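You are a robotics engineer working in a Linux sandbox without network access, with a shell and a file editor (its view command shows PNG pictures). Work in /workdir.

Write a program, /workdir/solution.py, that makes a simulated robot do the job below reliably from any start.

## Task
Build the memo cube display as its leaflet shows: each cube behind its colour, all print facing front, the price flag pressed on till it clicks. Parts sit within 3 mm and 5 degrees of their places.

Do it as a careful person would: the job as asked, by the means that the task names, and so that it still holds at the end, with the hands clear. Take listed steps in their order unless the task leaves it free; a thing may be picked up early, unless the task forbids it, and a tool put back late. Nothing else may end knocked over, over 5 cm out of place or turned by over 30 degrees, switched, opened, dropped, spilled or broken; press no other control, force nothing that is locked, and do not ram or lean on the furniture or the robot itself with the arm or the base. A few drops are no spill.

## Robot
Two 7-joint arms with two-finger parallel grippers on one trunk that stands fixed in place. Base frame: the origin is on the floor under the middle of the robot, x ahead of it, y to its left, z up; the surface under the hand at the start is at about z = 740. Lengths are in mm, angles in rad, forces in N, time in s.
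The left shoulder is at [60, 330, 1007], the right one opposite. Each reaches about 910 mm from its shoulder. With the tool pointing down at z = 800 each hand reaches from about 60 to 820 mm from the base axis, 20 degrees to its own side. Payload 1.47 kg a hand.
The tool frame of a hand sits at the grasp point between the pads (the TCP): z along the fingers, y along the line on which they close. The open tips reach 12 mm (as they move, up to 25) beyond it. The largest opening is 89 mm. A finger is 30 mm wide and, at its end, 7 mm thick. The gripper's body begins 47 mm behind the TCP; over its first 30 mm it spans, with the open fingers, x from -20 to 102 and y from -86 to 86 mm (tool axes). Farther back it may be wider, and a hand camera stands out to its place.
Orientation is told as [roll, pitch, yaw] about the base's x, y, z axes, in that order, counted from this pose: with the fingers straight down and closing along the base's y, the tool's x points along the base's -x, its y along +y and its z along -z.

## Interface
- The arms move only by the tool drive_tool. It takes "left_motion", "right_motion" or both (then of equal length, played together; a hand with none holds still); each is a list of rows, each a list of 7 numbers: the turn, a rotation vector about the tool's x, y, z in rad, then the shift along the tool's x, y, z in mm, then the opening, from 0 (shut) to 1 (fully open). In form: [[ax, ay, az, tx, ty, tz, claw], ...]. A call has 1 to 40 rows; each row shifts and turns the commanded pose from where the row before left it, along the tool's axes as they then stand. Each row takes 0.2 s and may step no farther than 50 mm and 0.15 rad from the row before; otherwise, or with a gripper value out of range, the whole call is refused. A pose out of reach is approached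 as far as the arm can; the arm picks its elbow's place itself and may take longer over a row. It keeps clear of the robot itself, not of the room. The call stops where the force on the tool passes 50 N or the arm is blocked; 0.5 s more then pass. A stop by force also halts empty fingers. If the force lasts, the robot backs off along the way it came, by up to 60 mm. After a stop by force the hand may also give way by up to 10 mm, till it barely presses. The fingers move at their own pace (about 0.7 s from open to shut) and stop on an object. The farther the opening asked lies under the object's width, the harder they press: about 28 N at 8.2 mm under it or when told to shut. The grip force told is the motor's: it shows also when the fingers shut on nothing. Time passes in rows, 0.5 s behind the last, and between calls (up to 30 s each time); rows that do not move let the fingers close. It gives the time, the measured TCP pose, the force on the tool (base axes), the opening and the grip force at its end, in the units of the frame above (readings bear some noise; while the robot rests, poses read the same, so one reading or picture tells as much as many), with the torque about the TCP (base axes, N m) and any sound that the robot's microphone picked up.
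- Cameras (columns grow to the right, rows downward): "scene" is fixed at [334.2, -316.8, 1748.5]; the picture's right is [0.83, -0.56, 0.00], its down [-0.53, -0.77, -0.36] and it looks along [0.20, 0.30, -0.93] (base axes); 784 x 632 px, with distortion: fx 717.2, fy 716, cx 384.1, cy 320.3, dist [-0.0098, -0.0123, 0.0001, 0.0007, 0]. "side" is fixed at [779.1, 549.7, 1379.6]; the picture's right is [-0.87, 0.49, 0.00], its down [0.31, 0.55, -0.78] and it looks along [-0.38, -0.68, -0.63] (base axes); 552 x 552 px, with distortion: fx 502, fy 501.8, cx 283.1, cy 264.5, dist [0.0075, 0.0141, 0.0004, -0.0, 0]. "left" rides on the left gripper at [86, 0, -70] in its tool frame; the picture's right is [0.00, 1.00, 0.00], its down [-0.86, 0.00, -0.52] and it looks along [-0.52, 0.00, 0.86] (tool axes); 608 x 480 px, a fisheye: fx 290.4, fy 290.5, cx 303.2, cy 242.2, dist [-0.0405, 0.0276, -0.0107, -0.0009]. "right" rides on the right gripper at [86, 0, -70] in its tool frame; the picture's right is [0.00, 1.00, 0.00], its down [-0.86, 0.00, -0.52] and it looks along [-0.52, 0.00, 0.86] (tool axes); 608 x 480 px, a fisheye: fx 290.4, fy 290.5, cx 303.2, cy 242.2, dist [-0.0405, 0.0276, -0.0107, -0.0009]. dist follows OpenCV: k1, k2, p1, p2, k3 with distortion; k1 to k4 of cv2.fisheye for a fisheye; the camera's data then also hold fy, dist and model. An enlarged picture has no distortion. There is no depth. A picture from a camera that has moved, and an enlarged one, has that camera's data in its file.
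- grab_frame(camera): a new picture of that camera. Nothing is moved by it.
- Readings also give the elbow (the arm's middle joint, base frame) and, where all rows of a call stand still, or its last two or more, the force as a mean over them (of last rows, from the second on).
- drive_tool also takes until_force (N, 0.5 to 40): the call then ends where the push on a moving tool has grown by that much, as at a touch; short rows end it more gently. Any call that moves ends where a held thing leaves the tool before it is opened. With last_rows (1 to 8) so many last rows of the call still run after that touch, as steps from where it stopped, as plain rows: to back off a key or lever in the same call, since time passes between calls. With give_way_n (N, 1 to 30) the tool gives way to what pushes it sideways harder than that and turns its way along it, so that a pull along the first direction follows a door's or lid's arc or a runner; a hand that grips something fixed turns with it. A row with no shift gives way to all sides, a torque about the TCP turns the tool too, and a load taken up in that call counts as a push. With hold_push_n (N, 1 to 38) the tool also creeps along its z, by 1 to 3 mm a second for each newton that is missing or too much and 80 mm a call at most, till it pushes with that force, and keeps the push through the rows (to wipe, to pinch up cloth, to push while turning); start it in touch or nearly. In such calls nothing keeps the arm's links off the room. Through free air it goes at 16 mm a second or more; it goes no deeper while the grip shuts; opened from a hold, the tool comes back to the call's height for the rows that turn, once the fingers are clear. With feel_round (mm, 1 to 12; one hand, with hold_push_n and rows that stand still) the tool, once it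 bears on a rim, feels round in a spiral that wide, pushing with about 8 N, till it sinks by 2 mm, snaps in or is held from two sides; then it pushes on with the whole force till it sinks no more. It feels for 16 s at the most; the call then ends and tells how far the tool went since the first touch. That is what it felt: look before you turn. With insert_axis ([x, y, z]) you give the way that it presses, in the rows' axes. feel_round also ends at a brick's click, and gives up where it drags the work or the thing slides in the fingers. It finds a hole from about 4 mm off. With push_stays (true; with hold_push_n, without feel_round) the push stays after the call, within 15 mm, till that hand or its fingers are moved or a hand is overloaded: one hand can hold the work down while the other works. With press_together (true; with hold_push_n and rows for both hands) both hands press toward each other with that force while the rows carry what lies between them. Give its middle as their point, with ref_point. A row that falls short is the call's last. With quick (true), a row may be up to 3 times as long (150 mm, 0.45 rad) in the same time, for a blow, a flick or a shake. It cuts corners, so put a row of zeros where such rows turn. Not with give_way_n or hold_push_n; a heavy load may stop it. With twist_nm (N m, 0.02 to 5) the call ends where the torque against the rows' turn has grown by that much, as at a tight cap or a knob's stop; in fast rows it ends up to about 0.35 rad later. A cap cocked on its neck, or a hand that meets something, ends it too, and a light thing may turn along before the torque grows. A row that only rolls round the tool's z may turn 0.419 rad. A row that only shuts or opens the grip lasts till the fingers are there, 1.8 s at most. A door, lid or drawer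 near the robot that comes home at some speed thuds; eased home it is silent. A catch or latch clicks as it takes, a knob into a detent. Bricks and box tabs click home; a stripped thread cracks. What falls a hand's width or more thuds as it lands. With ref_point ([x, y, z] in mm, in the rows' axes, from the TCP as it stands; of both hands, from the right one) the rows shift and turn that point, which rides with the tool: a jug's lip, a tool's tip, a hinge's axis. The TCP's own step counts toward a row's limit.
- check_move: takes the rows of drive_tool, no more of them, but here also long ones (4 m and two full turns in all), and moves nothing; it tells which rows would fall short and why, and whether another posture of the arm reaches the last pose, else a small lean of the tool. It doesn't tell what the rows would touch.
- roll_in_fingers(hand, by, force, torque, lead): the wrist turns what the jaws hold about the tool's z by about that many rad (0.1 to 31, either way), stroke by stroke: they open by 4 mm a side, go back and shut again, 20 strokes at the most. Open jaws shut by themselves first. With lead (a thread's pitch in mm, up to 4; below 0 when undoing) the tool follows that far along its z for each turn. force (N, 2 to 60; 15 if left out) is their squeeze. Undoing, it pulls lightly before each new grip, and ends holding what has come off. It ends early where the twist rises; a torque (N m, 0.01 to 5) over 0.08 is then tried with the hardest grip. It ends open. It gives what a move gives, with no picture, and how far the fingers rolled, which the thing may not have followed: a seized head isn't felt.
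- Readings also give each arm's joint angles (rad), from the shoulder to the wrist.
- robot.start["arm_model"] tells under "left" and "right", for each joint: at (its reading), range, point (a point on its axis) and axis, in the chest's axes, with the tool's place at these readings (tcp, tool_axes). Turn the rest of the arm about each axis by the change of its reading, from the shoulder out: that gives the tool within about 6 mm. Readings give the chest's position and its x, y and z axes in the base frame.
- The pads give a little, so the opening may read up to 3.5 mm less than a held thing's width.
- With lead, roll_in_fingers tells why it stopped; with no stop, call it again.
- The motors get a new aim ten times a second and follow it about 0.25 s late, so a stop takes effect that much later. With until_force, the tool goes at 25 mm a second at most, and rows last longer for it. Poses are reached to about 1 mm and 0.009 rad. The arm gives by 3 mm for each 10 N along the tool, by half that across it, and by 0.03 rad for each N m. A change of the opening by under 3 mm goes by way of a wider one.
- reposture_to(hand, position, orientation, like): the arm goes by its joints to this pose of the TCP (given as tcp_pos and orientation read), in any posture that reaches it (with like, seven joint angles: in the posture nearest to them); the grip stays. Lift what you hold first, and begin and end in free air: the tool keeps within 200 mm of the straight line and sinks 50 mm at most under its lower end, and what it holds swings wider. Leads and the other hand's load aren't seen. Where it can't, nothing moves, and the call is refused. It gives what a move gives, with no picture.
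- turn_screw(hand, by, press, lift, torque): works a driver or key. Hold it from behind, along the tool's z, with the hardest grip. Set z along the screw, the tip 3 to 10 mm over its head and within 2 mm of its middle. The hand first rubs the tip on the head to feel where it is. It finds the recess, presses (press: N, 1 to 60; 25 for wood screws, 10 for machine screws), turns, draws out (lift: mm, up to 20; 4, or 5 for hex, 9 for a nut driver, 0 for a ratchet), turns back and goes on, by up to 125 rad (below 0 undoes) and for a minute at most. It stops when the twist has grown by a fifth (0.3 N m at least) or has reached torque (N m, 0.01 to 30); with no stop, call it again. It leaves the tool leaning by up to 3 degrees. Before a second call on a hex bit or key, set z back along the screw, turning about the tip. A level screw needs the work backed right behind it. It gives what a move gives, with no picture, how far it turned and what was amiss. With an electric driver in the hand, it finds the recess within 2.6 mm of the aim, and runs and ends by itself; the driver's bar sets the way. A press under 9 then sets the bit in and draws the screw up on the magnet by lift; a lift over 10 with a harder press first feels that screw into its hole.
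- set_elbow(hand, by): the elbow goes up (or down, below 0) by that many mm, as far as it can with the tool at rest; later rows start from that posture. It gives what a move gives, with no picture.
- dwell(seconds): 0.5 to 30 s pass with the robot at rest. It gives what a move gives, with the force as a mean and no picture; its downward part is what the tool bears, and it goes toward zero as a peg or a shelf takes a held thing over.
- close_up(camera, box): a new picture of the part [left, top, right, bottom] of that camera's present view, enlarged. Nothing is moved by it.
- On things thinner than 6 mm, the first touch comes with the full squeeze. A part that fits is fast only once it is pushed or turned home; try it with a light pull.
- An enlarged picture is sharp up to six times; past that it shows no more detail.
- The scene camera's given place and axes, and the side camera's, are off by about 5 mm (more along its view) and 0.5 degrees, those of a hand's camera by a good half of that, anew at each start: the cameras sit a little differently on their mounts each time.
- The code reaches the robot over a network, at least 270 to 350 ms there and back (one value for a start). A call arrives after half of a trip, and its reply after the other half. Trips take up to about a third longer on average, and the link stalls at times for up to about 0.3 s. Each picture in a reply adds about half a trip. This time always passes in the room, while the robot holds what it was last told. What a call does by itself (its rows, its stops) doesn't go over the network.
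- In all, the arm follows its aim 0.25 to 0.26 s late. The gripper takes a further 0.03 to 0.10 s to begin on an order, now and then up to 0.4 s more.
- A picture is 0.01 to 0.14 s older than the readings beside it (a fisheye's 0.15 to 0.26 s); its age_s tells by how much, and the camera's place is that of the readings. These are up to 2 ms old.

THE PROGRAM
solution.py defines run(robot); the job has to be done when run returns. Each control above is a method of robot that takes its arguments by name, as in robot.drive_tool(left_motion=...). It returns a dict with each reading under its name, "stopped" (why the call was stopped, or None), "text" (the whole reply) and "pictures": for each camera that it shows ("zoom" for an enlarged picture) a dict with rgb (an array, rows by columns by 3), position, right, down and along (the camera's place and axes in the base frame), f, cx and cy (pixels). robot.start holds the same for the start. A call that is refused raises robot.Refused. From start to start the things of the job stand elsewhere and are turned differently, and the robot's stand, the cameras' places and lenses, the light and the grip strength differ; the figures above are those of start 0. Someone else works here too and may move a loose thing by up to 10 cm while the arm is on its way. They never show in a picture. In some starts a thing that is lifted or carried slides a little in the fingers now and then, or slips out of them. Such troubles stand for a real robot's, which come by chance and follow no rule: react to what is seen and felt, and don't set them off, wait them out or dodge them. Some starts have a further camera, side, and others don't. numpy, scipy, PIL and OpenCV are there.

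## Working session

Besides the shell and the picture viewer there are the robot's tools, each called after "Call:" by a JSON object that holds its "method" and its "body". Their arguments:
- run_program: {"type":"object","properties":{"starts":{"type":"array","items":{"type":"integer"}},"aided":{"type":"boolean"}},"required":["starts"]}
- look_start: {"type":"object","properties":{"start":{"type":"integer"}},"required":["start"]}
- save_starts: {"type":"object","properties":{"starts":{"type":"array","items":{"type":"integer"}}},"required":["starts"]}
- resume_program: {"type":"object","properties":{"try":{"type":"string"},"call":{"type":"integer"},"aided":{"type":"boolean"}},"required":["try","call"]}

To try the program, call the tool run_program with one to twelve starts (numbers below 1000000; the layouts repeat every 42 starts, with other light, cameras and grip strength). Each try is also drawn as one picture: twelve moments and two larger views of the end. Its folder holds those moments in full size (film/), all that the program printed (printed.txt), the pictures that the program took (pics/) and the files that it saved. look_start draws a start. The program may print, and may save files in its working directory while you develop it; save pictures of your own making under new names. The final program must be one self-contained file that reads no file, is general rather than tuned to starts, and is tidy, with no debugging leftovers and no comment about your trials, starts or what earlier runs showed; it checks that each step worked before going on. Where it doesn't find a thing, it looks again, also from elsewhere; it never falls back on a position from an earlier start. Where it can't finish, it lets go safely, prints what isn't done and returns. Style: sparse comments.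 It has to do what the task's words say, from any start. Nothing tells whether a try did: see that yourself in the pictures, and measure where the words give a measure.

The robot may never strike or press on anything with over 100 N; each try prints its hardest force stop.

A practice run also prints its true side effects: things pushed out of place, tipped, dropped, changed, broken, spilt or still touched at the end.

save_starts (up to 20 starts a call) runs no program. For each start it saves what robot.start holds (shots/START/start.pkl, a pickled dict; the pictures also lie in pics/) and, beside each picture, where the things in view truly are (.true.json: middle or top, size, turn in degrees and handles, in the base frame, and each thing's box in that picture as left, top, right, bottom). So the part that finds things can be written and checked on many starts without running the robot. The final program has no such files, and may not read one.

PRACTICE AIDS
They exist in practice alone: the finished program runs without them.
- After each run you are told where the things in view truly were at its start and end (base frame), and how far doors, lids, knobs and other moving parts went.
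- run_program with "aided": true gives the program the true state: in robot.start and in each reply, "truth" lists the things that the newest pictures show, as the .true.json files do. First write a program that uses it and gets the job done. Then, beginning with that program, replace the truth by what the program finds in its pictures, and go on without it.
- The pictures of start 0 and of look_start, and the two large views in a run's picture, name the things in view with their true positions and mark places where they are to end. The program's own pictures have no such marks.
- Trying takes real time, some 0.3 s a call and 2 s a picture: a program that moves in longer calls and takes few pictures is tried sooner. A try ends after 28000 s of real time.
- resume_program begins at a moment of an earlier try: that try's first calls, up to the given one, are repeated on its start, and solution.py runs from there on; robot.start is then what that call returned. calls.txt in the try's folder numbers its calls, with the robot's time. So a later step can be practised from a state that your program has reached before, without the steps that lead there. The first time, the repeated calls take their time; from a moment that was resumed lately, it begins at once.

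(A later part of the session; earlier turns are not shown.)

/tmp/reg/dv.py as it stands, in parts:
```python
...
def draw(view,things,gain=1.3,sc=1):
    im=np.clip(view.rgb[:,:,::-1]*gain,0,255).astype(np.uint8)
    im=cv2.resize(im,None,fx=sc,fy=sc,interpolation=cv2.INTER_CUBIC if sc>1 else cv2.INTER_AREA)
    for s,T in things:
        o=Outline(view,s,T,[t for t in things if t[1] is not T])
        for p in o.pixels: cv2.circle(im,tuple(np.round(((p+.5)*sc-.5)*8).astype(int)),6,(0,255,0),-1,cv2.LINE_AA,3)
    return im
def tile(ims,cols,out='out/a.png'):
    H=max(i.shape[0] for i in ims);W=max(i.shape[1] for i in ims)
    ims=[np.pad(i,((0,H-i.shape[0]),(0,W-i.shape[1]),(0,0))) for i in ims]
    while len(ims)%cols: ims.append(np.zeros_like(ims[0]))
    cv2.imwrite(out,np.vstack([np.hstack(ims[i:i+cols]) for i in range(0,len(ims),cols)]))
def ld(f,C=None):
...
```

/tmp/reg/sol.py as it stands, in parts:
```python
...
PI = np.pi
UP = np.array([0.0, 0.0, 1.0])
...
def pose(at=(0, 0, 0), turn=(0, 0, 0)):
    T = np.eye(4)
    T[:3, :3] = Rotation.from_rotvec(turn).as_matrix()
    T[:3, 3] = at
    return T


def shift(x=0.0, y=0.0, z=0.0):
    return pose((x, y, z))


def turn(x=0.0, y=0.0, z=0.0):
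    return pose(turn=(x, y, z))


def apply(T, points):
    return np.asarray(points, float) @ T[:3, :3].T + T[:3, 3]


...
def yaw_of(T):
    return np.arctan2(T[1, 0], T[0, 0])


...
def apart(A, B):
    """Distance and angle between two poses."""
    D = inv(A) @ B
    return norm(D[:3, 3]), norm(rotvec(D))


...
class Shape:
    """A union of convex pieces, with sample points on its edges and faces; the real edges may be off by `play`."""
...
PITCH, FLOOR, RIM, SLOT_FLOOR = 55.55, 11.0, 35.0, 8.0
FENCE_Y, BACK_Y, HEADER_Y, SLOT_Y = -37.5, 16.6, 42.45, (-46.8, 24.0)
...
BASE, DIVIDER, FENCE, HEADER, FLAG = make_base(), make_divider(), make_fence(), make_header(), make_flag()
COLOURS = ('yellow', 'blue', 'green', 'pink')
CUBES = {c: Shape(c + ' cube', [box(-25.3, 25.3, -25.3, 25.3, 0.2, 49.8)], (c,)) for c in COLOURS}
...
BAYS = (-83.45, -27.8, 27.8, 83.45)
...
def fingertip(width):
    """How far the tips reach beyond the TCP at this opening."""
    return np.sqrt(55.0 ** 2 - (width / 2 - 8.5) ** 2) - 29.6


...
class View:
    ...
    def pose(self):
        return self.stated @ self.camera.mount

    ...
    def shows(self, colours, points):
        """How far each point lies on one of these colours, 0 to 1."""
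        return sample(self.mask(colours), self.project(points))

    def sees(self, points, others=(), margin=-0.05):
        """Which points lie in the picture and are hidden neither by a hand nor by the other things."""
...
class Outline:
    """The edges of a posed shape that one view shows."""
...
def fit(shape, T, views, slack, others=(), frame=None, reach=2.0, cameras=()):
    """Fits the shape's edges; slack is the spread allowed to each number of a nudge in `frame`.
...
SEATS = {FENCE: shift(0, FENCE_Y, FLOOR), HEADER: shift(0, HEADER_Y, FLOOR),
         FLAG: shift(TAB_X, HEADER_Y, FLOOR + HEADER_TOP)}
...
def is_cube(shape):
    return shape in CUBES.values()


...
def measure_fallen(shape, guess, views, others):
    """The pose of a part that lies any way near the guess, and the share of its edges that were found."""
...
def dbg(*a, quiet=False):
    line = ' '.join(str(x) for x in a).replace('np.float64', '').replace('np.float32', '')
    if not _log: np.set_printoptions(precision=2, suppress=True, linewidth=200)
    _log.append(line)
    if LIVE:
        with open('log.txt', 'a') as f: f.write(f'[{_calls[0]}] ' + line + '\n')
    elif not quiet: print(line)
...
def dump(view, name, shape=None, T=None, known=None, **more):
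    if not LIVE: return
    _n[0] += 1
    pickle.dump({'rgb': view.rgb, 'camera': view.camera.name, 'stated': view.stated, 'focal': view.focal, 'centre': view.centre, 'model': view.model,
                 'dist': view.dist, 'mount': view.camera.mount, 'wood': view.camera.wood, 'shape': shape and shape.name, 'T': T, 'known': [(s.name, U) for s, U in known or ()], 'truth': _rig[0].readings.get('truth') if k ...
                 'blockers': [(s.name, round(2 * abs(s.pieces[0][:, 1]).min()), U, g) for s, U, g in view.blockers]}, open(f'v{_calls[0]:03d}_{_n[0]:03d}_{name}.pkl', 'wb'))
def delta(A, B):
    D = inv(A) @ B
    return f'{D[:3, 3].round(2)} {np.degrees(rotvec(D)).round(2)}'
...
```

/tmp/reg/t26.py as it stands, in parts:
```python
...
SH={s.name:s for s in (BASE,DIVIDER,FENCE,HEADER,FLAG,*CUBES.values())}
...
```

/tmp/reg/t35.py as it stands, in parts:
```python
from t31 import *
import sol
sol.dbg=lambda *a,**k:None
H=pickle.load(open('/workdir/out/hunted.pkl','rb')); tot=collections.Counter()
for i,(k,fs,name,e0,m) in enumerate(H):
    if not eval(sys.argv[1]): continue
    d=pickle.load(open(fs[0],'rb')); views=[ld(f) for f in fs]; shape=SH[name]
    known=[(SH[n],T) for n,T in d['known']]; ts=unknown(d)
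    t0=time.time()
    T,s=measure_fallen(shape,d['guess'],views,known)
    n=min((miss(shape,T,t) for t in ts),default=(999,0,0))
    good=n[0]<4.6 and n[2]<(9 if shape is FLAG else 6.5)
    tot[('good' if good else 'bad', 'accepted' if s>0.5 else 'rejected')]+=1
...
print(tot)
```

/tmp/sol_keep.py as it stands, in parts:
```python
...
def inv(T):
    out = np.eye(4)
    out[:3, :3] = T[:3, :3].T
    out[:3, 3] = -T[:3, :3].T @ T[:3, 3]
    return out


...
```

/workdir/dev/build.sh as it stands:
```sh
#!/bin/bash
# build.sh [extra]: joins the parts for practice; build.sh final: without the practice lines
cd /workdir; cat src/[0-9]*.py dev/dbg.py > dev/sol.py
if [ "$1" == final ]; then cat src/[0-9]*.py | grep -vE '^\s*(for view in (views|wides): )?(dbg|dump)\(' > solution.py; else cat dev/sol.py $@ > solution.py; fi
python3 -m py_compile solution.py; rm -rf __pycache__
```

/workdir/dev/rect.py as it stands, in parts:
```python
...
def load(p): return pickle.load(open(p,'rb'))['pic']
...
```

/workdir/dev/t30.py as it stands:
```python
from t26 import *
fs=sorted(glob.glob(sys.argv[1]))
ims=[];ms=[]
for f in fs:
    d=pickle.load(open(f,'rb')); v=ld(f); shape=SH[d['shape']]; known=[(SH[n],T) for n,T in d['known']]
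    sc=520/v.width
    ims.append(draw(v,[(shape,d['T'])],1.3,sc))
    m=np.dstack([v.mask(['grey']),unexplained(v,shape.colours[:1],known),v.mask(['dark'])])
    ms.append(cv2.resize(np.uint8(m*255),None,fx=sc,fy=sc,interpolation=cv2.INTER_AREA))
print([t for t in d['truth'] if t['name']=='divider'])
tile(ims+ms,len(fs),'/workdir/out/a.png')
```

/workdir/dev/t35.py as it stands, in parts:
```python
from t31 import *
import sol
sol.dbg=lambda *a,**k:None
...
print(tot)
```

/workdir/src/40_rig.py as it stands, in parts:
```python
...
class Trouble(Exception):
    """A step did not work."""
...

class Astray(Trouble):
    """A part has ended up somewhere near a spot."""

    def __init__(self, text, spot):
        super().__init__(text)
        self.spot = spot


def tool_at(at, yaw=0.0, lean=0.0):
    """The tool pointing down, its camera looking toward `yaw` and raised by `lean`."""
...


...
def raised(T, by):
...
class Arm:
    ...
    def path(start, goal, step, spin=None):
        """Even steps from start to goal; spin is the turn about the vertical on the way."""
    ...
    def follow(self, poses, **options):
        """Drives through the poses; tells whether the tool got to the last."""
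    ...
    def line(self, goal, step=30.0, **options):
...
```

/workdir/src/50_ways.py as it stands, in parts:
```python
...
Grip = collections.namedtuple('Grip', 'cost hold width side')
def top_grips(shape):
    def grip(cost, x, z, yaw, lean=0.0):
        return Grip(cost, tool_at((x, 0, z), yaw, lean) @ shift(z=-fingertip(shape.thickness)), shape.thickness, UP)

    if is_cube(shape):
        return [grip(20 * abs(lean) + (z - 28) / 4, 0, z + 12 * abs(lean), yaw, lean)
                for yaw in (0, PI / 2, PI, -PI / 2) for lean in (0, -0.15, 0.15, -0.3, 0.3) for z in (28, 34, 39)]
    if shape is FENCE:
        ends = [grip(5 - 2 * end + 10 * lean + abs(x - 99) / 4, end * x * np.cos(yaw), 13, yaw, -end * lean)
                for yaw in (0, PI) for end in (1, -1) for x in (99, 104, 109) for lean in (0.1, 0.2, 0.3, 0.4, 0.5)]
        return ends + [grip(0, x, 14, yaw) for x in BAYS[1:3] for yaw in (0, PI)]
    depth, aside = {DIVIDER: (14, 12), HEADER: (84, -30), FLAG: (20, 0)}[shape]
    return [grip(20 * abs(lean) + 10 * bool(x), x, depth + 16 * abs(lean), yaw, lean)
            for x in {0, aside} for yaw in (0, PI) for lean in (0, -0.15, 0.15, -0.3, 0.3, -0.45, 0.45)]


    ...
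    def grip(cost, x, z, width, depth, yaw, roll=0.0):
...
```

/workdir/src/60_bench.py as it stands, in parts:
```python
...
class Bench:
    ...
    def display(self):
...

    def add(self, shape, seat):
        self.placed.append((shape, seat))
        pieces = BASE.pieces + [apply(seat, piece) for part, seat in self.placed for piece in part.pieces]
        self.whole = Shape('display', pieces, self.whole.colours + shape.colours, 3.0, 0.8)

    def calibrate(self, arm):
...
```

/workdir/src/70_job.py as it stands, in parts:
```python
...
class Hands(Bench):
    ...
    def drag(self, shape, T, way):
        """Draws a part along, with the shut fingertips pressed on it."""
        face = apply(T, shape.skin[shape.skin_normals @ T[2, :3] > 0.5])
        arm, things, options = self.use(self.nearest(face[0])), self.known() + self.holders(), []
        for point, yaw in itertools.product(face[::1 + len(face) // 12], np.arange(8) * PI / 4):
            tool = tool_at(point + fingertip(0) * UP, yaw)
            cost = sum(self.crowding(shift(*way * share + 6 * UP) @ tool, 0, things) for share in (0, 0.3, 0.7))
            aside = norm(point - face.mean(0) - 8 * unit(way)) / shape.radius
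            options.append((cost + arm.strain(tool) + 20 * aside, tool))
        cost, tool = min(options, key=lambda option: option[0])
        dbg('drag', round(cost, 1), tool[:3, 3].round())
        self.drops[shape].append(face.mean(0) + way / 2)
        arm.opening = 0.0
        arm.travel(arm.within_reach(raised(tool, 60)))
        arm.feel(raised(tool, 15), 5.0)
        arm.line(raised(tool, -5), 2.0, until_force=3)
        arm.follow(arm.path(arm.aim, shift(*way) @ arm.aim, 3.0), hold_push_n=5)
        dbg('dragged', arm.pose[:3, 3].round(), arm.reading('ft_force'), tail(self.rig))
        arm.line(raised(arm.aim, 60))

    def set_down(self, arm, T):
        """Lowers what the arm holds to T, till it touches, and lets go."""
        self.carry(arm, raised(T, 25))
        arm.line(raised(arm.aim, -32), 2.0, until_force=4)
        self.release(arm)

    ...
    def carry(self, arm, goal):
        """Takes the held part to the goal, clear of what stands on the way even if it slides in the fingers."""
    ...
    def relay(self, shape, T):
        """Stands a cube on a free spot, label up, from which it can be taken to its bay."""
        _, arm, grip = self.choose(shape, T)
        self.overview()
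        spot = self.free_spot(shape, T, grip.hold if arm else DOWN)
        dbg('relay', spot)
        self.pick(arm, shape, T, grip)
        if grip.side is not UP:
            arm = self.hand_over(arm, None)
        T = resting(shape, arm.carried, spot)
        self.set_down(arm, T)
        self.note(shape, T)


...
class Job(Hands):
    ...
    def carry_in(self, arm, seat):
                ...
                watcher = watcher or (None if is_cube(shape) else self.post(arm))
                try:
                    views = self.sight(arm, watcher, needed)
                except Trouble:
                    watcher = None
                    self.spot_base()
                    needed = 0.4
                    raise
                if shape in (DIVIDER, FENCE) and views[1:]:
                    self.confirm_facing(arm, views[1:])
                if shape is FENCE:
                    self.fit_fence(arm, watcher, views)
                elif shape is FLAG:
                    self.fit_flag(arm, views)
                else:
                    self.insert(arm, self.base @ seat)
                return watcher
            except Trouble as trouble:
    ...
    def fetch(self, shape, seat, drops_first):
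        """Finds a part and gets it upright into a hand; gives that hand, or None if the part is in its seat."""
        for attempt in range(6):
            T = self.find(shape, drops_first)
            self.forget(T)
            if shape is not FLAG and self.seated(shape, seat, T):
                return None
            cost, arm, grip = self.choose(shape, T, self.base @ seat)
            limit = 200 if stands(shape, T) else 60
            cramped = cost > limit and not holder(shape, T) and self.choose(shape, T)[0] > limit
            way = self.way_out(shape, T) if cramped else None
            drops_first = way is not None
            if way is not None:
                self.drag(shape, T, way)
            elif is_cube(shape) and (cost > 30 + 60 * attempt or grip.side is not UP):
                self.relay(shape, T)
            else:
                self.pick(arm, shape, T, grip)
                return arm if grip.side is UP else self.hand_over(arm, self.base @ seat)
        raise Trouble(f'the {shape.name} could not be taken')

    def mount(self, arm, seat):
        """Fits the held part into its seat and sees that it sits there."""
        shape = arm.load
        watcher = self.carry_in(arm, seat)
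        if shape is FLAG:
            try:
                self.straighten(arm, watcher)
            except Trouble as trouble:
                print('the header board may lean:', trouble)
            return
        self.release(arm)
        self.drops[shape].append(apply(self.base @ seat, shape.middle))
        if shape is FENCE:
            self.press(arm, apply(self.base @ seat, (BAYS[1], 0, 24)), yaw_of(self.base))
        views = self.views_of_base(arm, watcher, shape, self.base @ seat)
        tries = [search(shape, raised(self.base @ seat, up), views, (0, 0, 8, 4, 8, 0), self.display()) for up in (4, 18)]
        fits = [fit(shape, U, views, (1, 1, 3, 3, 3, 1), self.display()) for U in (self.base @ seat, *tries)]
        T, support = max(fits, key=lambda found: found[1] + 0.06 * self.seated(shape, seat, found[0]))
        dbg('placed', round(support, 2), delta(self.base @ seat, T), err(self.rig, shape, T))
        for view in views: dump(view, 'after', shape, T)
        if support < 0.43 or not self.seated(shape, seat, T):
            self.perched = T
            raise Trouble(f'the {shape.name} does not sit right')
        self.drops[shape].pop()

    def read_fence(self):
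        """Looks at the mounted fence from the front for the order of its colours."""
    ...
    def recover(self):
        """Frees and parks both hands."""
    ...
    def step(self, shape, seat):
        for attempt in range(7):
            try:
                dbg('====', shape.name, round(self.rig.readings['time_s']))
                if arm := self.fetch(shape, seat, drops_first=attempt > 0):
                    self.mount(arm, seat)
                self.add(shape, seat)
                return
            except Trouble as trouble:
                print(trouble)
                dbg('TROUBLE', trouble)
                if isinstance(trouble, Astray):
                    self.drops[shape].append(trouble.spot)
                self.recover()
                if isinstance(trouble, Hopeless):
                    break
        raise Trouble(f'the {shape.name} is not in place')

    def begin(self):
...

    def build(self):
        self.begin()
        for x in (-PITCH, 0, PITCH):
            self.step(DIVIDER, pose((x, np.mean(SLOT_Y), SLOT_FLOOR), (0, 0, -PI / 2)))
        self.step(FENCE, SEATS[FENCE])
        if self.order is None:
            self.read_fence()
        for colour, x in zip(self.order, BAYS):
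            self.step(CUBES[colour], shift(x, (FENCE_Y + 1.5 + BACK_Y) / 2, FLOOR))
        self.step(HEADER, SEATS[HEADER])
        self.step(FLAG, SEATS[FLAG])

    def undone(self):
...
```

```bash
cd /workdir; grep -v '  at \|settle\|peck\|survey\|unwound\|elbow\|neighbour' runs/035_start192/log.txt | cut -c1-230 | awk -F'[][]' '$2>1285' | head -90; grep -n -B4 -A3 "refused" runs/035_start192/log.txt | cut -c1-200
```

```text
[1286] options [((0.0), 'r', [0.0, 0.0, 45.0], (2.4)), ((0.0), 'r', [0.0, 0.0, 45.0], (2.4)), ((1.0), 'l', [0.0, 0.0, 45.0], (2.4))]
[1289] check 1.0 [ 0.49  0.47 -0.33] [ 0.18 -0.01  0.32]
[1296] check 1.0 [ 0.13 -0.   -0.04] [ 0.11 -0.13  0.06]
[1297] grip 2.3 24.4 [ 0.2 -0.3 -1. ] [-0.21  0.77 -0.06] [-0.23  0.29 -0.17]
[1298] carry 904
[1299]   sound heard: thud
[1300] DROPPED flag 15 18 [526. -34. 949.]
[1300] TROUBLE the flag was let go
[1303] ==== flag 3050
[1310] hunt flag err [-11.8, 4.7, 1.7] 16 tilt 20 18.0
[1316] flips [(0.31), (0.4), (0.39), (0.16)]
[1316] facing flag [0.2 0.2]
[1316] hunted 0.4 err [-13.3, -15.8, -26.4] 3 tilt 20 102.0
[1316] hunt flag err [6.2, 1.8, -7.4] 3 tilt 20 40.0
[1322] flips [(0.57), (0.61), (0.6), (0.3)]
[1322] facing flag [0.2 0.2]
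[1322] hunted 0.61 err [-18.0, -16.6, -23.1] -0 tilt 20 89.0
[1322] hunt flag err [-15.1, 14.0, -38.7] -4 tilt 20 144.0
[1328] flips [(0.73), (0.4), (0.94), (0.83)]
[1328] facing flag [0.2 0.2]
[1328] hunted 0.94 err [0.3, 0.3, 0.2] -0 tilt 20 19.0
[1329] options [((348.7), 'r', [11.0, 0.0, 50.0], (2.4)), ((352.2), 'r', [7.0, 0.0, 49.0], (2.4)), ((356.4), 'r', [4.0, 0.0, 47.0], (2.4))]
[1329] options [((348.7), 'r', [11.0, 0.0, 50.0], (2.4)), ((352.2), 'r', [7.0, 0.0, 49.0], (2.4)), ((356.4), 'r', [4.0, 0.0, 47.0], (2.4))]
[1329] options [((2.3), 'r', [0.0, 0.0, 45.0], (2.4)), ((2.3), 'r', [0.0, 0.0, 45.0], (2.4)), ((5.3), 'r', [-4.0, 0.0, 47.0], (2.4))]
[1329] options [((5.3), 'r', [-4.0, 0.0, 47.0], (2.4)), ((8.3), 'r', [-7.0, 0.0, 49.0], (2.4)), ((11.3), 'r', [-11.0, 0.0, 50.0], (2.4))]
[1329] options [((2.3), 'r', [0.0, 0.0, 45.0], (2.4)), ((2.3), 'r', [0.0, 0.0, 45.0], (2.4)), ((5.3), 'r', [-4.0, 0.0, 47.0], (2.4))]
[1329] options [((5.6), 'r', [-4.0, 0.0, 47.0], (2.4)), ((8.3), 'r', [-7.0, 0.0, 49.0], (2.4)), ((11.3), 'r', [-11.0, 0.0, 50.0], (2.4))]
[1329] options [((2.3), 'r', [0.0, 0.0, 45.0], (2.4)), ((2.3), 'r', [0.0, 0.0, 45.0], (2.4)), ((5.3), 'r', [-4.0, 0.0, 47.0], (2.4))]
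[1329] options [((5.3), 'l', [-4.0, 0.0, 47.0], (2.4)), ((6.3), 'r', [-4.0, 0.0, 47.0], (2.4)), ((6.3), 'r', [-4.0, 0.0, 47.0], (2.4))]
[1329] options [((2.3), 'l', [0.0, 0.0, 45.0], (2.4)), ((3.3), 'r', [0.0, 0.0, 45.0], (2.4)), ((3.3), 'r', [0.0, 0.0, 45.0], (2.4))]
[1329] options [((2.3), 'l', [0.0, 0.0, 45.0], (2.4)), ((3.4), 'r', [0.0, 0.0, 45.0], (2.4)), ((3.4), 'r', [0.0, 0.0, 45.0], (2.4))]
[1329] options [((12.5), 'l', [4.0, -0.0, 47.0], (2.4)), ((12.7), 'r', [7.0, 0.0, 49.0], (2.4)), ((12.7), 'r', [7.0, -0.0, 49.0], (2.4))]
[1329] options [((2.3), 'l', [0.0, 0.0, 45.0], (2.4)), ((3.3), 'r', [0.0, 0.0, 45.0], (2.4)), ((3.3), 'r', [0.0, 0.0, 45.0], (2.4))]
[1329] options [((18.7), 'r', [11.0, 0.0, 50.0], (2.4)), ((18.8), 'r', [11.0, -0.0, 50.0], (2.4)), ((20.7), 'l', [11.0, -0.0, 50.0], (2.4))]
[1329] options [((2.3), 'r', [0.0, 0.0, 45.0], (2.4)), ((2.3), 'r', [0.0, 0.0, 45.0], (2.4)), ((5.3), 'r', [-4.0, 0.0, 47.0], (2.4))]
[1329] options [((2.3), 'r', [0.0, 0.0, 45.0], (2.4)), ((5.3), 'r', [-4.0, 0.0, 47.0], (2.4)), ((5.8), 'r', [-4.0, 0.0, 47.0], (2.4))]
[1329] way out ((10.119172731165865), array([  0., 120.,   0.]))
[1329] drag 260.9 [545. -55. 860.]
[1331] TROUBLE the right hand met something
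[1334] ==== flag 3127
[1347] hunt flag err [1.0, 0.5, -2.8] -1 tilt 20 22.0
[1353] flips [(0.58), (0.8), (0.74), (0.47)]
[1353] facing flag [0.2 0.2]
[1353] hunted 0.8 err [-16.4, -17.3, -22.0] -0 tilt 20 90.0
[1354] options [((416.5), 'r', [-0.0, 19.0, -1.0], 32), ((417.5), 'l', [-0.0, 19.0, -1.0], 32)]
[1354] options [((416.5), 'r', [-0.0, 19.0, -1.0], 32), ((417.5), 'l', [-0.0, 19.0, -1.0], 32)]
[1354] way out (inf, None)
[1357] TROUBLE the right hand met something
[1360] ==== flag 3194
[1373] hunt flag err [-6.8, 7.3, -15.7] 3 tilt 20 19.0
[1379] flips [(0.37), (0.64), (0.61), (0.24)]
[1379] facing flag [0.2 0.2]
[1379] hunted 0.64 err [-22.7, -7.3, -43.4] 1 tilt 20 104.0
[1380] options [((759.3), 'r', [-0.0, 19.0, -1.0], 32), ((760.3), 'l', [-0.0, 19.0, -1.0], 32)]
[1380] options [((759.3), 'r', [-0.0, 19.0, -1.0], 32), ((760.3), 'l', [-0.0, 19.0, -1.0], 32)]
[1380] way out (inf, None)
[1383] TROUBLE the right hand met something
[1386] ==== flag 3258
[1399] hunt flag err [3.7, 1.9, -5.9] -1 tilt 20 34.0
[1405] flips [(0.65), (0.64), (0.58), (0.31)]
[1405] facing flag [0.2 0.2]
[1405] hunted 0.65 err [1.3, 0.8, -1.6] 0 tilt 20 25.0
[1406] options [((345.6), 'r', [-11.0, 0.0, 50.0], (2.4)), ((346.6), 'l', [-11.0, 0.0, 50.0], (2.4)), ((346.8), 'r', [-11.0, 0.0, 50.0], (2.4))]
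[1406] options [((345.6), 'r', [-11.0, 0.0, 50.0], (2.4)), ((346.6), 'l', [-11.0, 0.0, 50.0], (2.4)), ((346.8), 'r', [-11.0, 0.0, 50.0], (2.4))]
[1406] options [((6.9), 'r', [-4.0, 0.0, 47.0], (2.4)), ((7.0), 'r', [-4.0, 0.0, 47.0], (2.4)), ((7.2), 'r', [0.0, 0.0, 45.0], (2.4))]
[1406] options [((9.9), 'r', [-7.0, 0.0, 49.0], (2.4)), ((12.9), 'r', [-11.0, 0.0, 50.0], (2.4)), ((16.1), 'l', [-11.0, 0.0, 50.0], (2.4))]
[1406] options [((6.9), 'r', [-4.0, 0.0, 47.0], (2.4)), ((6.9), 'r', [-4.0, 0.0, 47.0], (2.4)), ((9.9), 'r', [-7.0, 0.0, 49.0], (2.4))]
[1406] options [((10.7), 'r', [-7.0, 0.0, 49.0], (2.4)), ((12.9), 'r', [-11.0, 0.0, 50.0], (2.4)), ((15.5), 'l', [-7.0, 0.0, 49.0], (2.4))]
[1406] options [((6.9), 'r', [-4.0, 0.0, 47.0], (2.4)), ((6.9), 'r', [-4.0, 0.0, 47.0], (2.4)), ((7.9), 'l', [-4.0, 0.0, 47.0], (2.4))]
[1406] options [((8.9), 'l', [-4.0, 0.0, 47.0], (2.4)), ((9.9), 'l', [-7.0, 0.0, 49.0], (2.4)), ((11.0), 'r', [-7.0, 0.0, 49.0], (2.4))]
[1406] options [((187.5), 'r', [4.0, -0.0, 47.0], (2.4)), ((191.9), 'r', [0.0, 0.0, 45.0], (2.4)), ((194.5), 'l', [0.0, 0.0, 45.0], (2.4))]
[1406] options [((4.7), 'l', [0.0, 0.0, 45.0], (2.4)), ((5.2), 'r', [0.0, 0.0, 45.0], (2.4)), ((5.2), 'r', [0.0, 0.0, 45.0], (2.4))]
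[1406] options [((4.1), 'l', [0.0, 0.0, 45.0], (2.4)), ((6.9), 'l', [-4.0, 0.0, 47.0], (2.4)), ((7.5), 'l', [0.0, 0.0, 45.0], (2.4))]
[1406] options [((4.2), 'l', [0.0, 0.0, 45.0], (2.4)), ((5.2), 'r', [0.0, 0.0, 45.0], (2.4)), ((5.3), 'r', [0.0, 0.0, 45.0], (2.4))]
[1406] options [((3.9), 'l', [0.0, 0.0, 45.0], (2.4)), ((4.9), 'r', [0.0, 0.0, 45.0], (2.4)), ((4.9), 'r', [0.0, 0.0, 45.0], (2.4))]
[1406] options [((194.6), 'l', [-7.0, 0.0, 49.0], (2.4)), ((195.5), 'r', [-7.0, 0.0, 49.0], (2.4)), ((195.6), 'r', [-7.0, 0.0, 49.0], (2.4))]
[1406] options [((6.5), 'l', [0.0, 0.0, 45.0], (2.4)), ((7.5), 'r', [0.0, 0.0, 45.0], (2.4)), ((7.6), 'r', [0.0, 0.0, 45.0], (2.4))]
[1406] options [((3.9), 'r', [0.0, 0.0, 45.0], (2.4)), ((4.0), 'r', [0.0, 0.0, 45.0], (2.4)), ((6.9), 'r', [-4.0, 0.0, 47.0], (2.4))]
[1406] options [((6.9), 'r', [-4.0, 0.0, 47.0], (2.4)), ((9.9), 'r', [-7.0, 0.0, 49.0], (2.4)), ((12.9), 'r', [-11.0, 0.0, 50.0], (2.4))]
[1406] way out ((9.812432964230211), array([ 45.92, 110.87,   0.  ]))
[1406] drag 225.4 [545. -53. 860.]
[1408] TROUBLE the right hand met something
[1411] ==== flag 3322
[1430] hunt flag err [-2.6, -0.8, 1.1] -3 tilt 20 13.0
[1436] flips [(0.95), (0.65), (0.63), (0.35)]
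[1436] facing flag [0.29 0.2 ]
[1436] hunted 0.95 err [0.6, 0.7, -0.2] -0 tilt 20 19.0
[1437] options [((356.2), 'r', [11.0, -0.0, 50.0], (2.4)), ((357.0), 'r', [0.0, 0.0, 45.0], (2.4)), ((358.0), 'l', [0.0, 0.0, 45.0], (2.4))]
[1437] options [((356.2), 'r', [11.0, -0.0, 50.0], (2.4)), ((357.0), 'r', [0.0, 0.0, 45.0], (2.4)), ((358.0), 'l', [0.0, 0.0, 45.0], (2.4))]
[1437] options [((2.3), 'r', [0.0, 0.0, 45.0], (2.4)), ((2.3), 'r', [0.0, 0.0, 45.0], (2.4)), ((5.3), 'r', [-4.0, 0.0, 47.0], (2.4))]
1027-[1013] options [((4.8), 'l', [-23.0, 0.0, 21.0], (50.6)), ((6.0), 'r', [-23.0, 0.0, 21.0], (50.6)), ((7.3), 'l', [-33.0, 0.0, 21.0], (50.6))]
1028-[1013] way out ((4.760993151226377), array([ -45.92, -110.87,    0.  ]))
1029-[1013] drag 1.7 [412. -37. 848.]
1030-[1014]   at r [412. -37. 908.] -2.45 [ 0.46  0.03  0.24  2.17 -0.01  0.94 -2.44]
1031:[1018] TROUBLE drive_tool was refused: row 1 steps farther than a row can; nothing moved
1032-[1021]   at r [ 300. -520. 1080.] -2.62 [-0.18 -0.62 -0.35  2.23 -0.2   1.5  -2.4 ]
1033-[1021] ==== blue cube 2511
1034-[1022]   elbow 76 [-0.37 -0.59 -0.22  2.24 -0.12  1.49 -2.49]
```

```bash
cd /workdir/dev; python3 t30.py '/workdir/runs/035_start192/v1436_*hunted.pkl' >/dev/null; python3 - <<'E'
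from t31 import *
d=pickle.load(open(sorted(glob.glob('/workdir/runs/035_start192/v1436_*hunted.pkl'))[0],'rb'))
known=[(SH[n],T) for n,T in d['known']]; B=known[0][1]; T=d['T']
print(B[:3,3],np.degrees(yaw_of(B)),delta(B,T))
im=cv2.imread('/workdir/out/a.png'); cv2.imwrite('/workdir/out/a.png',cv2.resize(im[:im.shape[0]//2],None,fx=.7,fy=.7))
E
```

```text
[452.44 -35.95 740.2 ] -31.494467535007686 [58.77 28.12 40.26] [-0.98 19.37  7.15]
```

View /workdir/out/a.png

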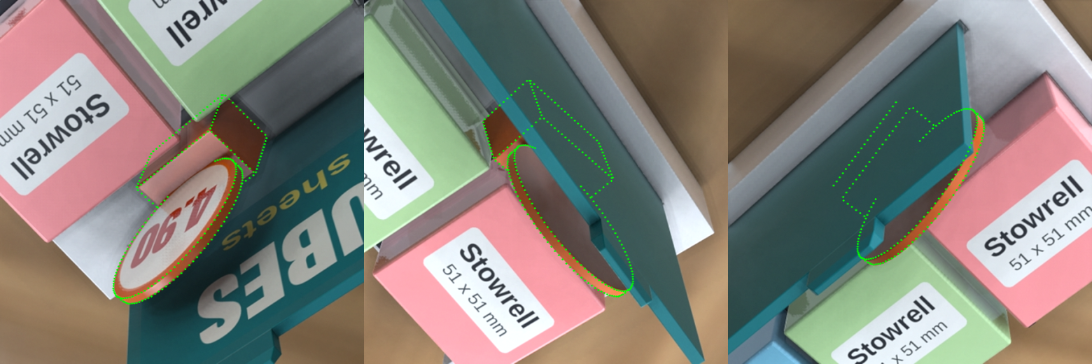

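```bash
cd /workdir/dev; cat /tmp/reg/b?.txt; cat > t36.py <<'E'
# after each placing: the support of every part placed so far, and of a divider turned round
from t26 import *
out=[]
for run in sorted(glob.glob('/workdir/runs/'+sys.argv[1])):
    G=collections.defaultdict(list)
    for f in sorted(glob.glob(run+'/v*_after.pkl'),key=lambda f:int(f.split('_')[-2])): G[f.rsplit('_',2)[0]].append(f)
    bases=sorted(glob.glob(run+'/v*_base.pkl'),key=lambda f:int(f.split('_')[-2]))
    placed={}
    for k,fs in G.items():
        n=int(fs[0].split('_')[-2]); d=pickle.load(open(fs[0],'rb')); shape=SH[d['shape']]
        bs=[pickle.load(open(f,'rb')) for f in bases if n-2<=int(f.split('_')[-2])<n]
        B=[b['T'] for b in bs if b['camera']==d['camera']][-1]
        views=[ld(f) for f in fs]; rel=inv(B)@d['T']
        if shape is DIVIDER: seat=pose((round(rel[0,3]/PITCH)*PITCH,np.mean(SLOT_Y),SLOT_FLOOR),(0,0,-PI/2))
        elif is_cube(shape): seat=shift(min(BAYS,key=lambda x:abs(x-rel[0,3])),(FENCE_Y+1.5+BACK_Y)/2,FLOOR)
        else: seat=SEATS[shape]
        key=(shape.name,round(seat[0,3]))
        placed.pop(key,None)
        disp=[(BASE,B)]+[(s,B@t) for s,t in placed.values()]
        rev=None
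        if shape is DIVIDER:
            rev=[fit(shape,U,views,(1,1,3,3,3,1),disp)[1] for U in (B@seat,B@seat@turn(z=PI))]
        rows=[]
        for s,T in disp[1:]:
            o=[t for t in disp if t[1] is not T]+[(shape,d['T'])]
            cnt=sum(Outline(v,s,T,o).count for v in views)
            pts=apply(T,s.skin+0.2*s.skin_normals); own=np.concatenate([v.shows(s.colours[:1]+(('slate',) if 'dark' in s.colours else ())+COLOURS*(s is FENCE),pts[v.sees(pts,o+[(s,T)])]) for v in views])
            rows.append((s.name,cnt,fit(s,T,views,(1,1,.5,1,1,1),o)[1],len(own),own.mean() if len(own) else -1))
        if apart(rel,seat)[0]<3.2: placed[key]=(shape,seat)
        out.append((k[14:],shape.name,rev,rows))
pickle.dump(out,open('/workdir/out/after.pkl','wb'))
E
export OMP_NUM_THREADS=1; time timeout 570 python3 t36.py '03[05]*'; python3 - <<'E'
import pickle,numpy as np,collections
out=pickle.load(open('/workdir/out/after.pkl','rb'))
r=np.array([o[2] for o in out if o[2]]); print(len(r),np.sort(r[:,0]-r[:,1]).round(2)[:12],np.median(r[:,0]-r[:,1]))
rows=[(o[0],o[1],*x) for o in out for x in o[3] if x[1]>40]
for x in sorted(rows,key=lambda x:x[4])[:30]: print(x[:4],round(x[4],2),x[5],round(float(x[6]),2))
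print(len(rows))
E
```

```text
021_start27/v820    flag     2 [1. 1. 8.] -> [1. 1. 8.] 0.48  5
021_start28/v234    fence    4 [5. 9. 3.] -> [5. 7. 1.] 0.74 BAD 1
71 [-0.14  0.03  0.04  0.05  0.06  0.06  0.06  0.07  0.07  0.07  0.07  0.07] 0.1043610194164804
('035_start194/v743', 'fence', 'divider', 314) 0.19 289 0.51
('035_start194/v794', 'fence', 'divider', 393) 0.25 337 0.56
('030_start183/v369', 'header', 'fence', 347) 0.41 208 0.88
('035_start191/v435', 'green cube', 'divider', 104) 0.43 246 0.76
('030_start183/v296', 'green cube', 'fence', 97) 0.46 44 0.61
('030_start183/v329', 'pink cube', 'fence', 89) 0.47 26 0.93
('035_start194/v794', 'fence', 'divider', 204) 0.47 136 0.68
('030_start175/v397', 'header', 'fence', 353) 0.47 219 0.91
('035_start186/v731', 'header', 'divider', 185) 0.48 84 0.42
('035_start192/v928', 'yellow cube', 'divider', 104) 0.49 231 0.31
('035_start196/v351', 'fence', 'divider', 253) 0.5 269 0.91
('035_start196/v401', 'yellow cube', 'divider', 148) 0.52 152 0.93
('030_start166/v500', 'header', 'divider', 73) 0.53 35 0.4
('035_start196/v437', 'blue cube', 'divider', 148) 0.53 152 0.94
('035_start196/v546', 'header', 'divider', 119) 0.54 35 0.7
('035_start189/v318', 'fence', 'divider', 274) 0.54 274 0.76
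('030_start182/v360', 'green cube', 'fence', 70) 0.55 35 0.48
('030_start174/v305', 'green cube', 'divider', 59) 0.55 26 0.58
('030_start166/v418', 'green cube', 'fence', 61) 0.55 33 0.41
('035_start186/v548', 'blue cube', 'fence', 148) 0.55 86 0.4
('035_start196/v401', 'yellow cube', 'divider', 148) 0.56 152 0.96
('035_start191/v530', 'header', 'divider', 130) 0.56 42 0.78
('030_start183/v369', 'header', 'divider', 118) 0.56 38 0.87
('030_start183/v264', 'blue cube', 'fence', 154) 0.57 92 0.51
('035_start192/v1238', 'pink cube', 'fence', 56) 0.57 22 0.66
('035_start194/v604', 'fence', 'divider', 302) 0.57 266 0.9
('035_start196/v546', 'header', 'divider', 127) 0.57 38 0.76
('030_start180/v449', 'header', 'divider', 70) 0.57 33 0.4
('035_start186/v731', 'header', 'divider', 92) 0.57 33 0.67
('035_start196/v210', 'divider', 'divider', 352) 0.57 318 0.8
771
real	1m27.060s
user	0m42.342s
sys	0m3.561s
```

```bash
cd /workdir; grep -v '  at \|settle\|peck\|survey\|unwound\|elbow\|neighbour\|patches\|base \|check\|options' runs/035_start194/log.txt | cut -c1-200 | awk -F'[][]' '$2>598' | head -70; tail -22 runs/035_start194/printed.txt | cut -c1-250
```

```text
[601] press 10.8 [ 0.3 -0.5  1.9]
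[604] placed 0.85 [ 1.28  0.64 12.66] [ 3.4  -6.08  0.01] err [-0.0, -0.1, 0.5] -0 tilt 6
[604] TROUBLE the fence does not sit right
[608] ==== fence 1450
[615] hunt fence err [-0.0, -0.1, 0.5] -0 tilt 6 7.0
[621] flips [(0.68), (0.66), (0.74), (0.78)]
[621] facing fence [0.4  0.29]
[621] hunted 0.78 err [0.4, -0.1, 1.6] -0 tilt 6 7.0
[631] grip 3.2 25.0 [-2.1 -0.4  0.3] [0.7  0.92 0.03] [ 0.38 -0.04  0.05]
[632] carry 817
[633] post 1.2 [ 511.  290. 1044.] -1.57 29
[639] carry 832
[640] post 1.3 [ 590.  297. 1044.] -1.83 28
[644] in hand 0.37 [ 4.48 -0.68 -9.13] [ -0.08 -10.65   0.11] err [0.7, -0.3, 4.8] -0 tilt 14
[648] TROUBLE the fence is not seen in the hand
[648] carry 832
[649] post 1.3 [ 590.  297. 1044.] -1.83 28
[653] in hand 0.27 [  7.13  -0.27 -20.06] [ 0.02 -0.06 -0.22] err [-1.8, 0.3, -2.6] -0 tilt 18
[657] TROUBLE the fence is not seen in the hand
[657] carry 832
[658] post 1.3 [ 592.  297. 1045.] -1.83 28
[662] in hand 0.3 [  6.22   0.69 -20.95] [ 0.02 -0.19 -0.59] err [-1.0, -0.7, -1.6] -1 tilt 20
[666] TROUBLE the fence is not seen in the hand
[666] TROUBLE the fence is put back
[668] carry 899
[669] travel short right [ 638. -399.  810.] ((18.401972953692695), (0.0029775383820454236)) 2.62 [-0.52  0.6   0.48  1.7  -0.32  0.92  2.79] stopped in row 40 (right hand): the force on the tool pass
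[670] carry 899
[673] LOST fence [ 349. -207.  793.] 0.1 stops so far: 1, the hardest at 50 N | stopped in row 7 (right hand): the held thing left the tool; the commanded pose is now the measured one
[674] ==== fence 1652
[682] hunt fence err [0.3, 0.1, -0.3] 180 tilt 90 96.0
[688] flips [(0.78), (0.78), (0.76), (0.95)]
[688] facing fence [0.2  0.49]
[688] hunted 0.95 err [0.6, -0.3, 1.0] -0 tilt 90 90.0
[694] touched [ 0.51  0.58 -0.05] [-0.17 -0.03  0.01] [-0.4 -0.7 -0.8]
[697] grip 24.2 27.8 [ 0.7 -0.6  4.1] [ 0.3   0.34 -0.55] [-0.06 -0.03  0.01]
[700] through right [-0.03  0.04  0.27  2.37  1.74  1.4  -0.85] [ 126.1 -316.4 1298.9]
[701] through right [-0.02  0.04  0.26  2.37  1.75  1.41  2.29] [ 126.1 -316.4 1298.9]
[705] shown 0.91 [ 0.26 -0.66 -0.89] [-1.54 -0.16 -0.23] err [-0.5, -0.7, -0.5] -0 tilt 0
[713] grip 3.1 24.8 [0.3 1.2 0.2] [-0.67 -0.71  0.76] [ 0.02  0.15 -0.06]
[718] through right [-0.27 -0.28  0.5   2.04  0.14  1.35  0.17] [  29.2 -291.6 1302.3]
[719] carry 880
[720] post 1.3 [ 436. -285. 1044.] 1.31 33
[725] in hand 0.69 [-1.14 -0.38 -3.13] [-0.12  3.12 -0.18] err [0.6, 0.7, 0.7] -0 tilt 3
[725] facing fence [0.2  0.04]
[736] in hand 0.62 [ 0.16  0.35 -0.3 ] [-0.07 -0.23 -0.02] err [0.5, -0.1, 0.5] -0 tilt 2
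[736] ends [[-112.3, 0.1, 13.2], [113.6, 0.2, 19.8]]
[740] press 10.3 [-0.2 -0.2  2.1]
[743] placed 0.42 [ 0.45 -0.02 11.01] [-0.17 -0.9  -0.01] err [0.7, 0.1, -0.9] -0 tilt 6
[743] TROUBLE the fence does not sit right
[748] ==== fence 1821
[755] hunt fence err [0.7, 0.1, -0.9] -0 tilt 6 1.0
[761] flips [(0.7), (0.68), (0.75), (0.79)]
[761] facing fence [0.36 0.26]
[761] hunted 0.79 err [1.3, -0.5, 1.2] -0 tilt 6 7.0
[770] grip 3.1 24.3 [ 0.2  1.6 -0.2] [-0.32 -0.38  0.49] [0.07 0.07 0.11]
[771] carry 818
[772] post 1.3 [ 590.  297. 1043.] -1.83 34
[777] in hand 0.97 [ 0.91 -0.16 -0.97] [ 0.2   0.   -0.11] err [0.0, 0.6, 0.6] -0 tilt 0
[777] facing fence [0.53 0.2 ]
[787] in hand 0.88 [-0.1   0.43 -0.26] [0.24 0.09 0.  ] err [0.4, -0.3, 0.6] -0 tilt 1
[787] ends [[-113.1, -0.1, 14.1], [112.8, 0.2, 19.4]]
[791] press 10.9 [ 0.1 -0.9  1. ]
[794] placed 0.83 [ 1.54 -0.05 12.5 ] [ 1.19 -6.18 -0.05] err [-0.1, -0.1, 0.6] -0 tilt 6
[794] TROUBLE the fence does not sit right
the divider was let go
the right hand met something
the right hand met something
the right hand met something
the fence rests on a wall
the fence does not sit right
the base is not where it was
the fence is not seen in the hand
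the fence is not seen in the hand
the fence is not seen in the hand
the fence is put back
the fence does not sit right
the fence does not sit right
Not finished: the fence is not in place. Not fitted: yellow cube, blue cube, green cube, pink cube, header, flag, fence.
calls 800 cpu 155 {'drive_tool': (442, 1032), 'set_elbow': (33, 39), 'grab_frame': (87, 170), 'close_up': (236, 417), 'reposture_to': (2, 7)}
```

```bash
cd /workdir && python3 - <<'E'
def sub(p,a,b):
    s=open(p).read(); assert s.count(a)==1,(p,a,s.count(a)); open(p,'w').write(s.replace(a,b))
sub('src/40_rig.py','''class Astray(Trouble):''','''class Unseated(Exception):
    """A part that was in place is so no longer."""


class Astray(Trouble):''')
sub('src/60_bench.py','''    def add(self, shape, seat):
        self.placed.append((shape, seat))
        pieces = BASE.pieces + [apply(seat, piece) for part, seat in self.placed for piece in part.pieces]
        self.whole = Shape('display', pieces, self.whole.colours + shape.colours, 3.0, 0.8)
''','''    def set_placed(self, placed):
        self.placed = placed
        pieces = BASE.pieces + [apply(seat, piece) for shape, seat in placed for piece in shape.pieces]
        self.whole = Shape('display', pieces, sum((shape.colours for shape, _ in placed), BASE.colours), 3.0, 0.8)

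    def audit(self, views, held):
        """Sees that the parts that were fitted are still in their seats."""
        things = self.display()
        for shape, T in things[1:]:
            others = [thing for thing in things if thing[1] is not T] + held
            count = sum(Outline(view, shape, T, others).count for view in views)
            dbg('  audit', shape.name, count, round(fit(shape, T, views, (1, 1, 0.5, 1, 1, 1), others)[1], 2), quiet=True)
            if count > 120 and fit(shape, T, views, (1, 1, 0.5, 1, 1, 1), others)[1] < 0.3:
                self.set_placed([part for part, thing in zip(self.placed, things[1:]) if thing[1] is not T])
                self.drops[shape].append(apply(T, shape.middle))
                raise Unseated(f'the {shape.name} has left its seat')
''')
p='src/70_job.py'
sub(p,'''                if shape in (DIVIDER, FENCE) and views[1:]:
''','''                if shape is not FLAG:
                    self.audit(views, [(shape, arm.carried)])
                if shape in (DIVIDER, FENCE) and views[1:]:
''')
sub(p,'''                self.add(shape, seat)
''','''                self.set_placed([*self.placed, (shape, seat)])
''')
sub(p,'''    def build(self):
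        self.begin()
        for x in (-PITCH, 0, PITCH):
            self.step(DIVIDER, pose((x, np.mean(SLOT_Y), SLOT_FLOOR), (0, 0, -PI / 2)))
        self.step(FENCE, SEATS[FENCE])
        if self.order is None:
            self.read_fence()
        for colour, x in zip(self.order, BAYS):
            self.step(CUBES[colour], shift(x, (FENCE_Y + 1.5 + BACK_Y) / 2, FLOOR))
        self.step(HEADER, SEATS[HEADER])
        self.step(FLAG, SEATS[FLAG])
''','''    def leaflet(self):
        """Yields the parts and their seats in the order of the steps."""
        for x in (-PITCH, 0, PITCH):
            yield DIVIDER, pose((x, np.mean(SLOT_Y), SLOT_FLOOR), (0, 0, -PI / 2))
        yield FENCE, SEATS[FENCE]
        if self.order is None:
            self.read_fence()
        for colour, x in zip(self.order, BAYS):
            yield CUBES[colour], shift(x, (FENCE_Y + 1.5 + BACK_Y) / 2, FLOOR)
        yield HEADER, SEATS[HEADER]
        yield FLAG, SEATS[FLAG]

    def build(self):
        self.begin()
        for _ in range(4):
            try:
                for shape, seat in self.leaflet():
                    if not any(np.allclose(seat, other) for _, other in self.placed):
                        self.step(shape, seat)
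                return
            except Unseated as trouble:
                print(trouble)
                dbg('UNSEATED', trouble)
                self.recover()
        raise Trouble('the parts do not stay in their seats')
''')
sub(p,'''        fits = [fit(shape, U, views, (1, 1, 3, 3, 3, 1), self.display()) for U in (self.base @ seat, *tries)]
''','''        tries += [self.base @ seat @ turn(z=PI)] * (shape is DIVIDER)
        fits = [fit(shape, U, views, (1, 1, 3, 3, 3, 1), self.display()) for U in (self.base @ seat, *tries)]
''')
sub(p,'''        arm.follow(arm.path(arm.aim, shift(*way) @ arm.aim, 3.0), hold_push_n=5)''','''        arm.line(shift(*way) @ arm.aim, 3.1, hold_push_n=5)''')
sub(p,'''        self.carry(arm, raised(T, 25))
        arm.line(raised(arm.aim, -32), 2.0, until_force=4)''','''        self.carry(arm, raised(T, 55))
        arm.line(raised(arm.aim, -62), 2.0, until_force=4)''')
sub(p,'''"""Stands a cube on a free spot, label up, from which it can be taken to its bay."""''','''"""Stands a part upright on a free spot, from which it can be taken to its seat."""''')
sub(p,'''            elif is_cube(shape) and (cost > 30 + 60 * attempt or grip.side is not UP):''','''            elif is_cube(shape) and (cost > 30 + 60 * attempt or grip.side is not UP) or shape is FLAG and cost > limit:''')
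p='src/50_ways.py'
sub(p,'''    def grip(cost, x, z, yaw, lean=0.0):
        return Grip(cost, tool_at((x, 0, z), yaw, lean) @ shift(z=-fingertip(shape.thickness)), shape.thickness, UP)
''','''    def grip(cost, x, z, yaw, lean=0.0, y=0.0, width=shape.thickness):
        return Grip(cost, tool_at((x, y, z), yaw, lean) @ shift(z=-fingertip(width)), width, UP)
''')
sub(p,'''    return [grip(20 * abs(lean) + 10 * bool(x), x, depth + 16 * abs(lean), yaw, lean)
            for x in {0, aside} for yaw in (0, PI) for lean in (0, -0.15, 0.15, -0.3, 0.3, -0.45, 0.45)]
''','''    by_rim = [grip(15 + abs(y), 0, 33, yaw, 0, y, 48) for yaw in (PI / 2, -PI / 2) for y in (0, -6, 6, -11, 11)]
    return [grip(20 * abs(lean) + 10 * bool(x), x, depth + 16 * abs(lean), yaw, lean) for x in {0, aside}
            for yaw in (0, PI) for lean in (0, -0.15, 0.15, -0.3, 0.3, -0.45, 0.45)] + by_rim * (shape is FLAG)
''')
E
dev/build.sh; cat /tmp/reg/b?.txt; cat dev/resume.py dev/r193.py; grep -n "Job.add\|\.add(" dev/*.py | grep -v "^dev/sol"
```

```text
022_start0/v595     divider  272 [271.  60.  49.] -> [272.  67.  42.] 0.72 BAD 15
021_start27/v820    flag     2 [1. 1. 8.] -> [1. 1. 8.] 0.48  5
021_start28/v234    fence    4 [5. 9. 3.] -> [5. 7. 1.] 0.74 BAD 1


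_init = Rig.__init__
def _resumed(self, robot):
    start = robot.start
    for name in ('scene', 'left', 'right'):
        if name not in start['pictures']:
            start['pictures'][name] = robot.grab_frame(camera=name)['pictures'][name]
    start.setdefault('arm_model', {'left': {'point': [(60.0, 330.0, 0.0)]}, 'right': {'point': [(60.0, -330.0, 0.0)]}})
    _init(self, robot)
Rig.__init__ = _resumed


def _build(self):
    self.begin()
    self.drops[DIVIDER].append(np.array(SPOT))
    for x in (-PITCH,):
        seat = pose((x, np.mean(SLOT_Y), SLOT_FLOOR), (0, 0, -PI / 2))
        for attempt in range(2):
            try:
                if arm := self.fetch(DIVIDER, seat, True):
                    self.mount(arm, seat)
                break
            except Trouble as t:
                dbg('TROUBLE', t); self.recover()
Job.build = _build
SPOT = (562.0, -16.0, 860.0)
dev/drop.py:12:    _done.add(kind)
dev/drop.py:37:            return self.add(shape, seat)
dev/drop2.py:12:    _done.add(key)
dev/e2.py:89:                return self.add(shape, seat)
dev/e2.py:93:                self.add(shape, seat)
dev/t3.py:3:for x in (-PITCH,0,PITCH): b.add(DIVIDER,pose((x, np.mean(SLOT_Y), SLOT_FLOOR), (0, 0, -PI / 2)))
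dev/t3.py:4:b.add(FENCE, shift(0, FENCE_Y, FLOOR))
dev/t3.py:5:for c,x in zip(COLOURS,BAYS): b.add(CUBES[c], shift(x, (FENCE_Y + 1.5 + BACK_Y) / 2, FLOOR))
```

```bash
cd /workdir/dev; cat > t37.py <<'E'
from t31 import *
ims=[]
for pat in sys.argv[1:]:
    fs=sorted(glob.glob(f'/workdir/runs/{pat}_*hunted.pkl')); d=pickle.load(open(fs[0],'rb')); views=[ld(f) for f in fs]; shape=SH[d['shape']]
    known=[(SH[n],T) for n,T in d['known']]
    T,s=measure_fallen(shape,d['guess'],views,known); print(s,apply(T,shape.middle),[Outline(v,shape,T,known).count for v in views])
    ims+=[draw(v,[(shape,T)],1.3,400/v.width) for v in views]
tile(ims,3,'/workdir/out/a.png')
E
python3 t37.py 022_start0/v595
```

```text
flips [(0.56), (0.59), (0.61), (0.65)]
flips [(0.44), (0.43), (0.43), (0.44)]
flips [(0.59), (0.57), (0.71), (0.72)]
flips [(0.58), (0.57), (0.6), (0.62)]
0.7165354330708661 [774.07  41.96 773.49] [136, 223, 276]
```

View /workdir/out/a.png

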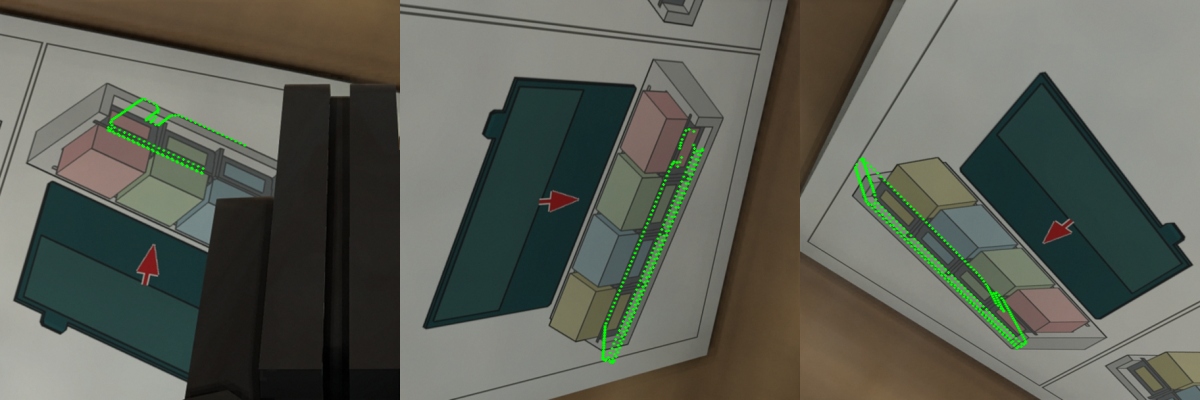

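```bash
sleep 420; cat /tmp/reg/b?.txt; pgrep -f t35.py
```

```text
022_start0/v595     divider  272 [271.  60.  49.] -> [272.  67.  42.] 0.72 BAD 15
021_start27/v820    flag     2 [1. 1. 8.] -> [1. 1. 8.] 0.48  5
021_start28/v234    fence    4 [5. 9. 3.] -> [5. 7. 1.] 0.74 BAD 1
035_start192/v650   fence    330 [389.  86.  26.] -> [390.  86.  27.] 0.51 BAD 8
035_start192/v766   fence    374 [372.  81.  39.] -> [288.  86.  24.] 0.5 BAD 8
035_start194/v263   divider  52 [52. 10. 40.] -> [9. 5. 4.] 0.55 BAD 9
14888
14889
```

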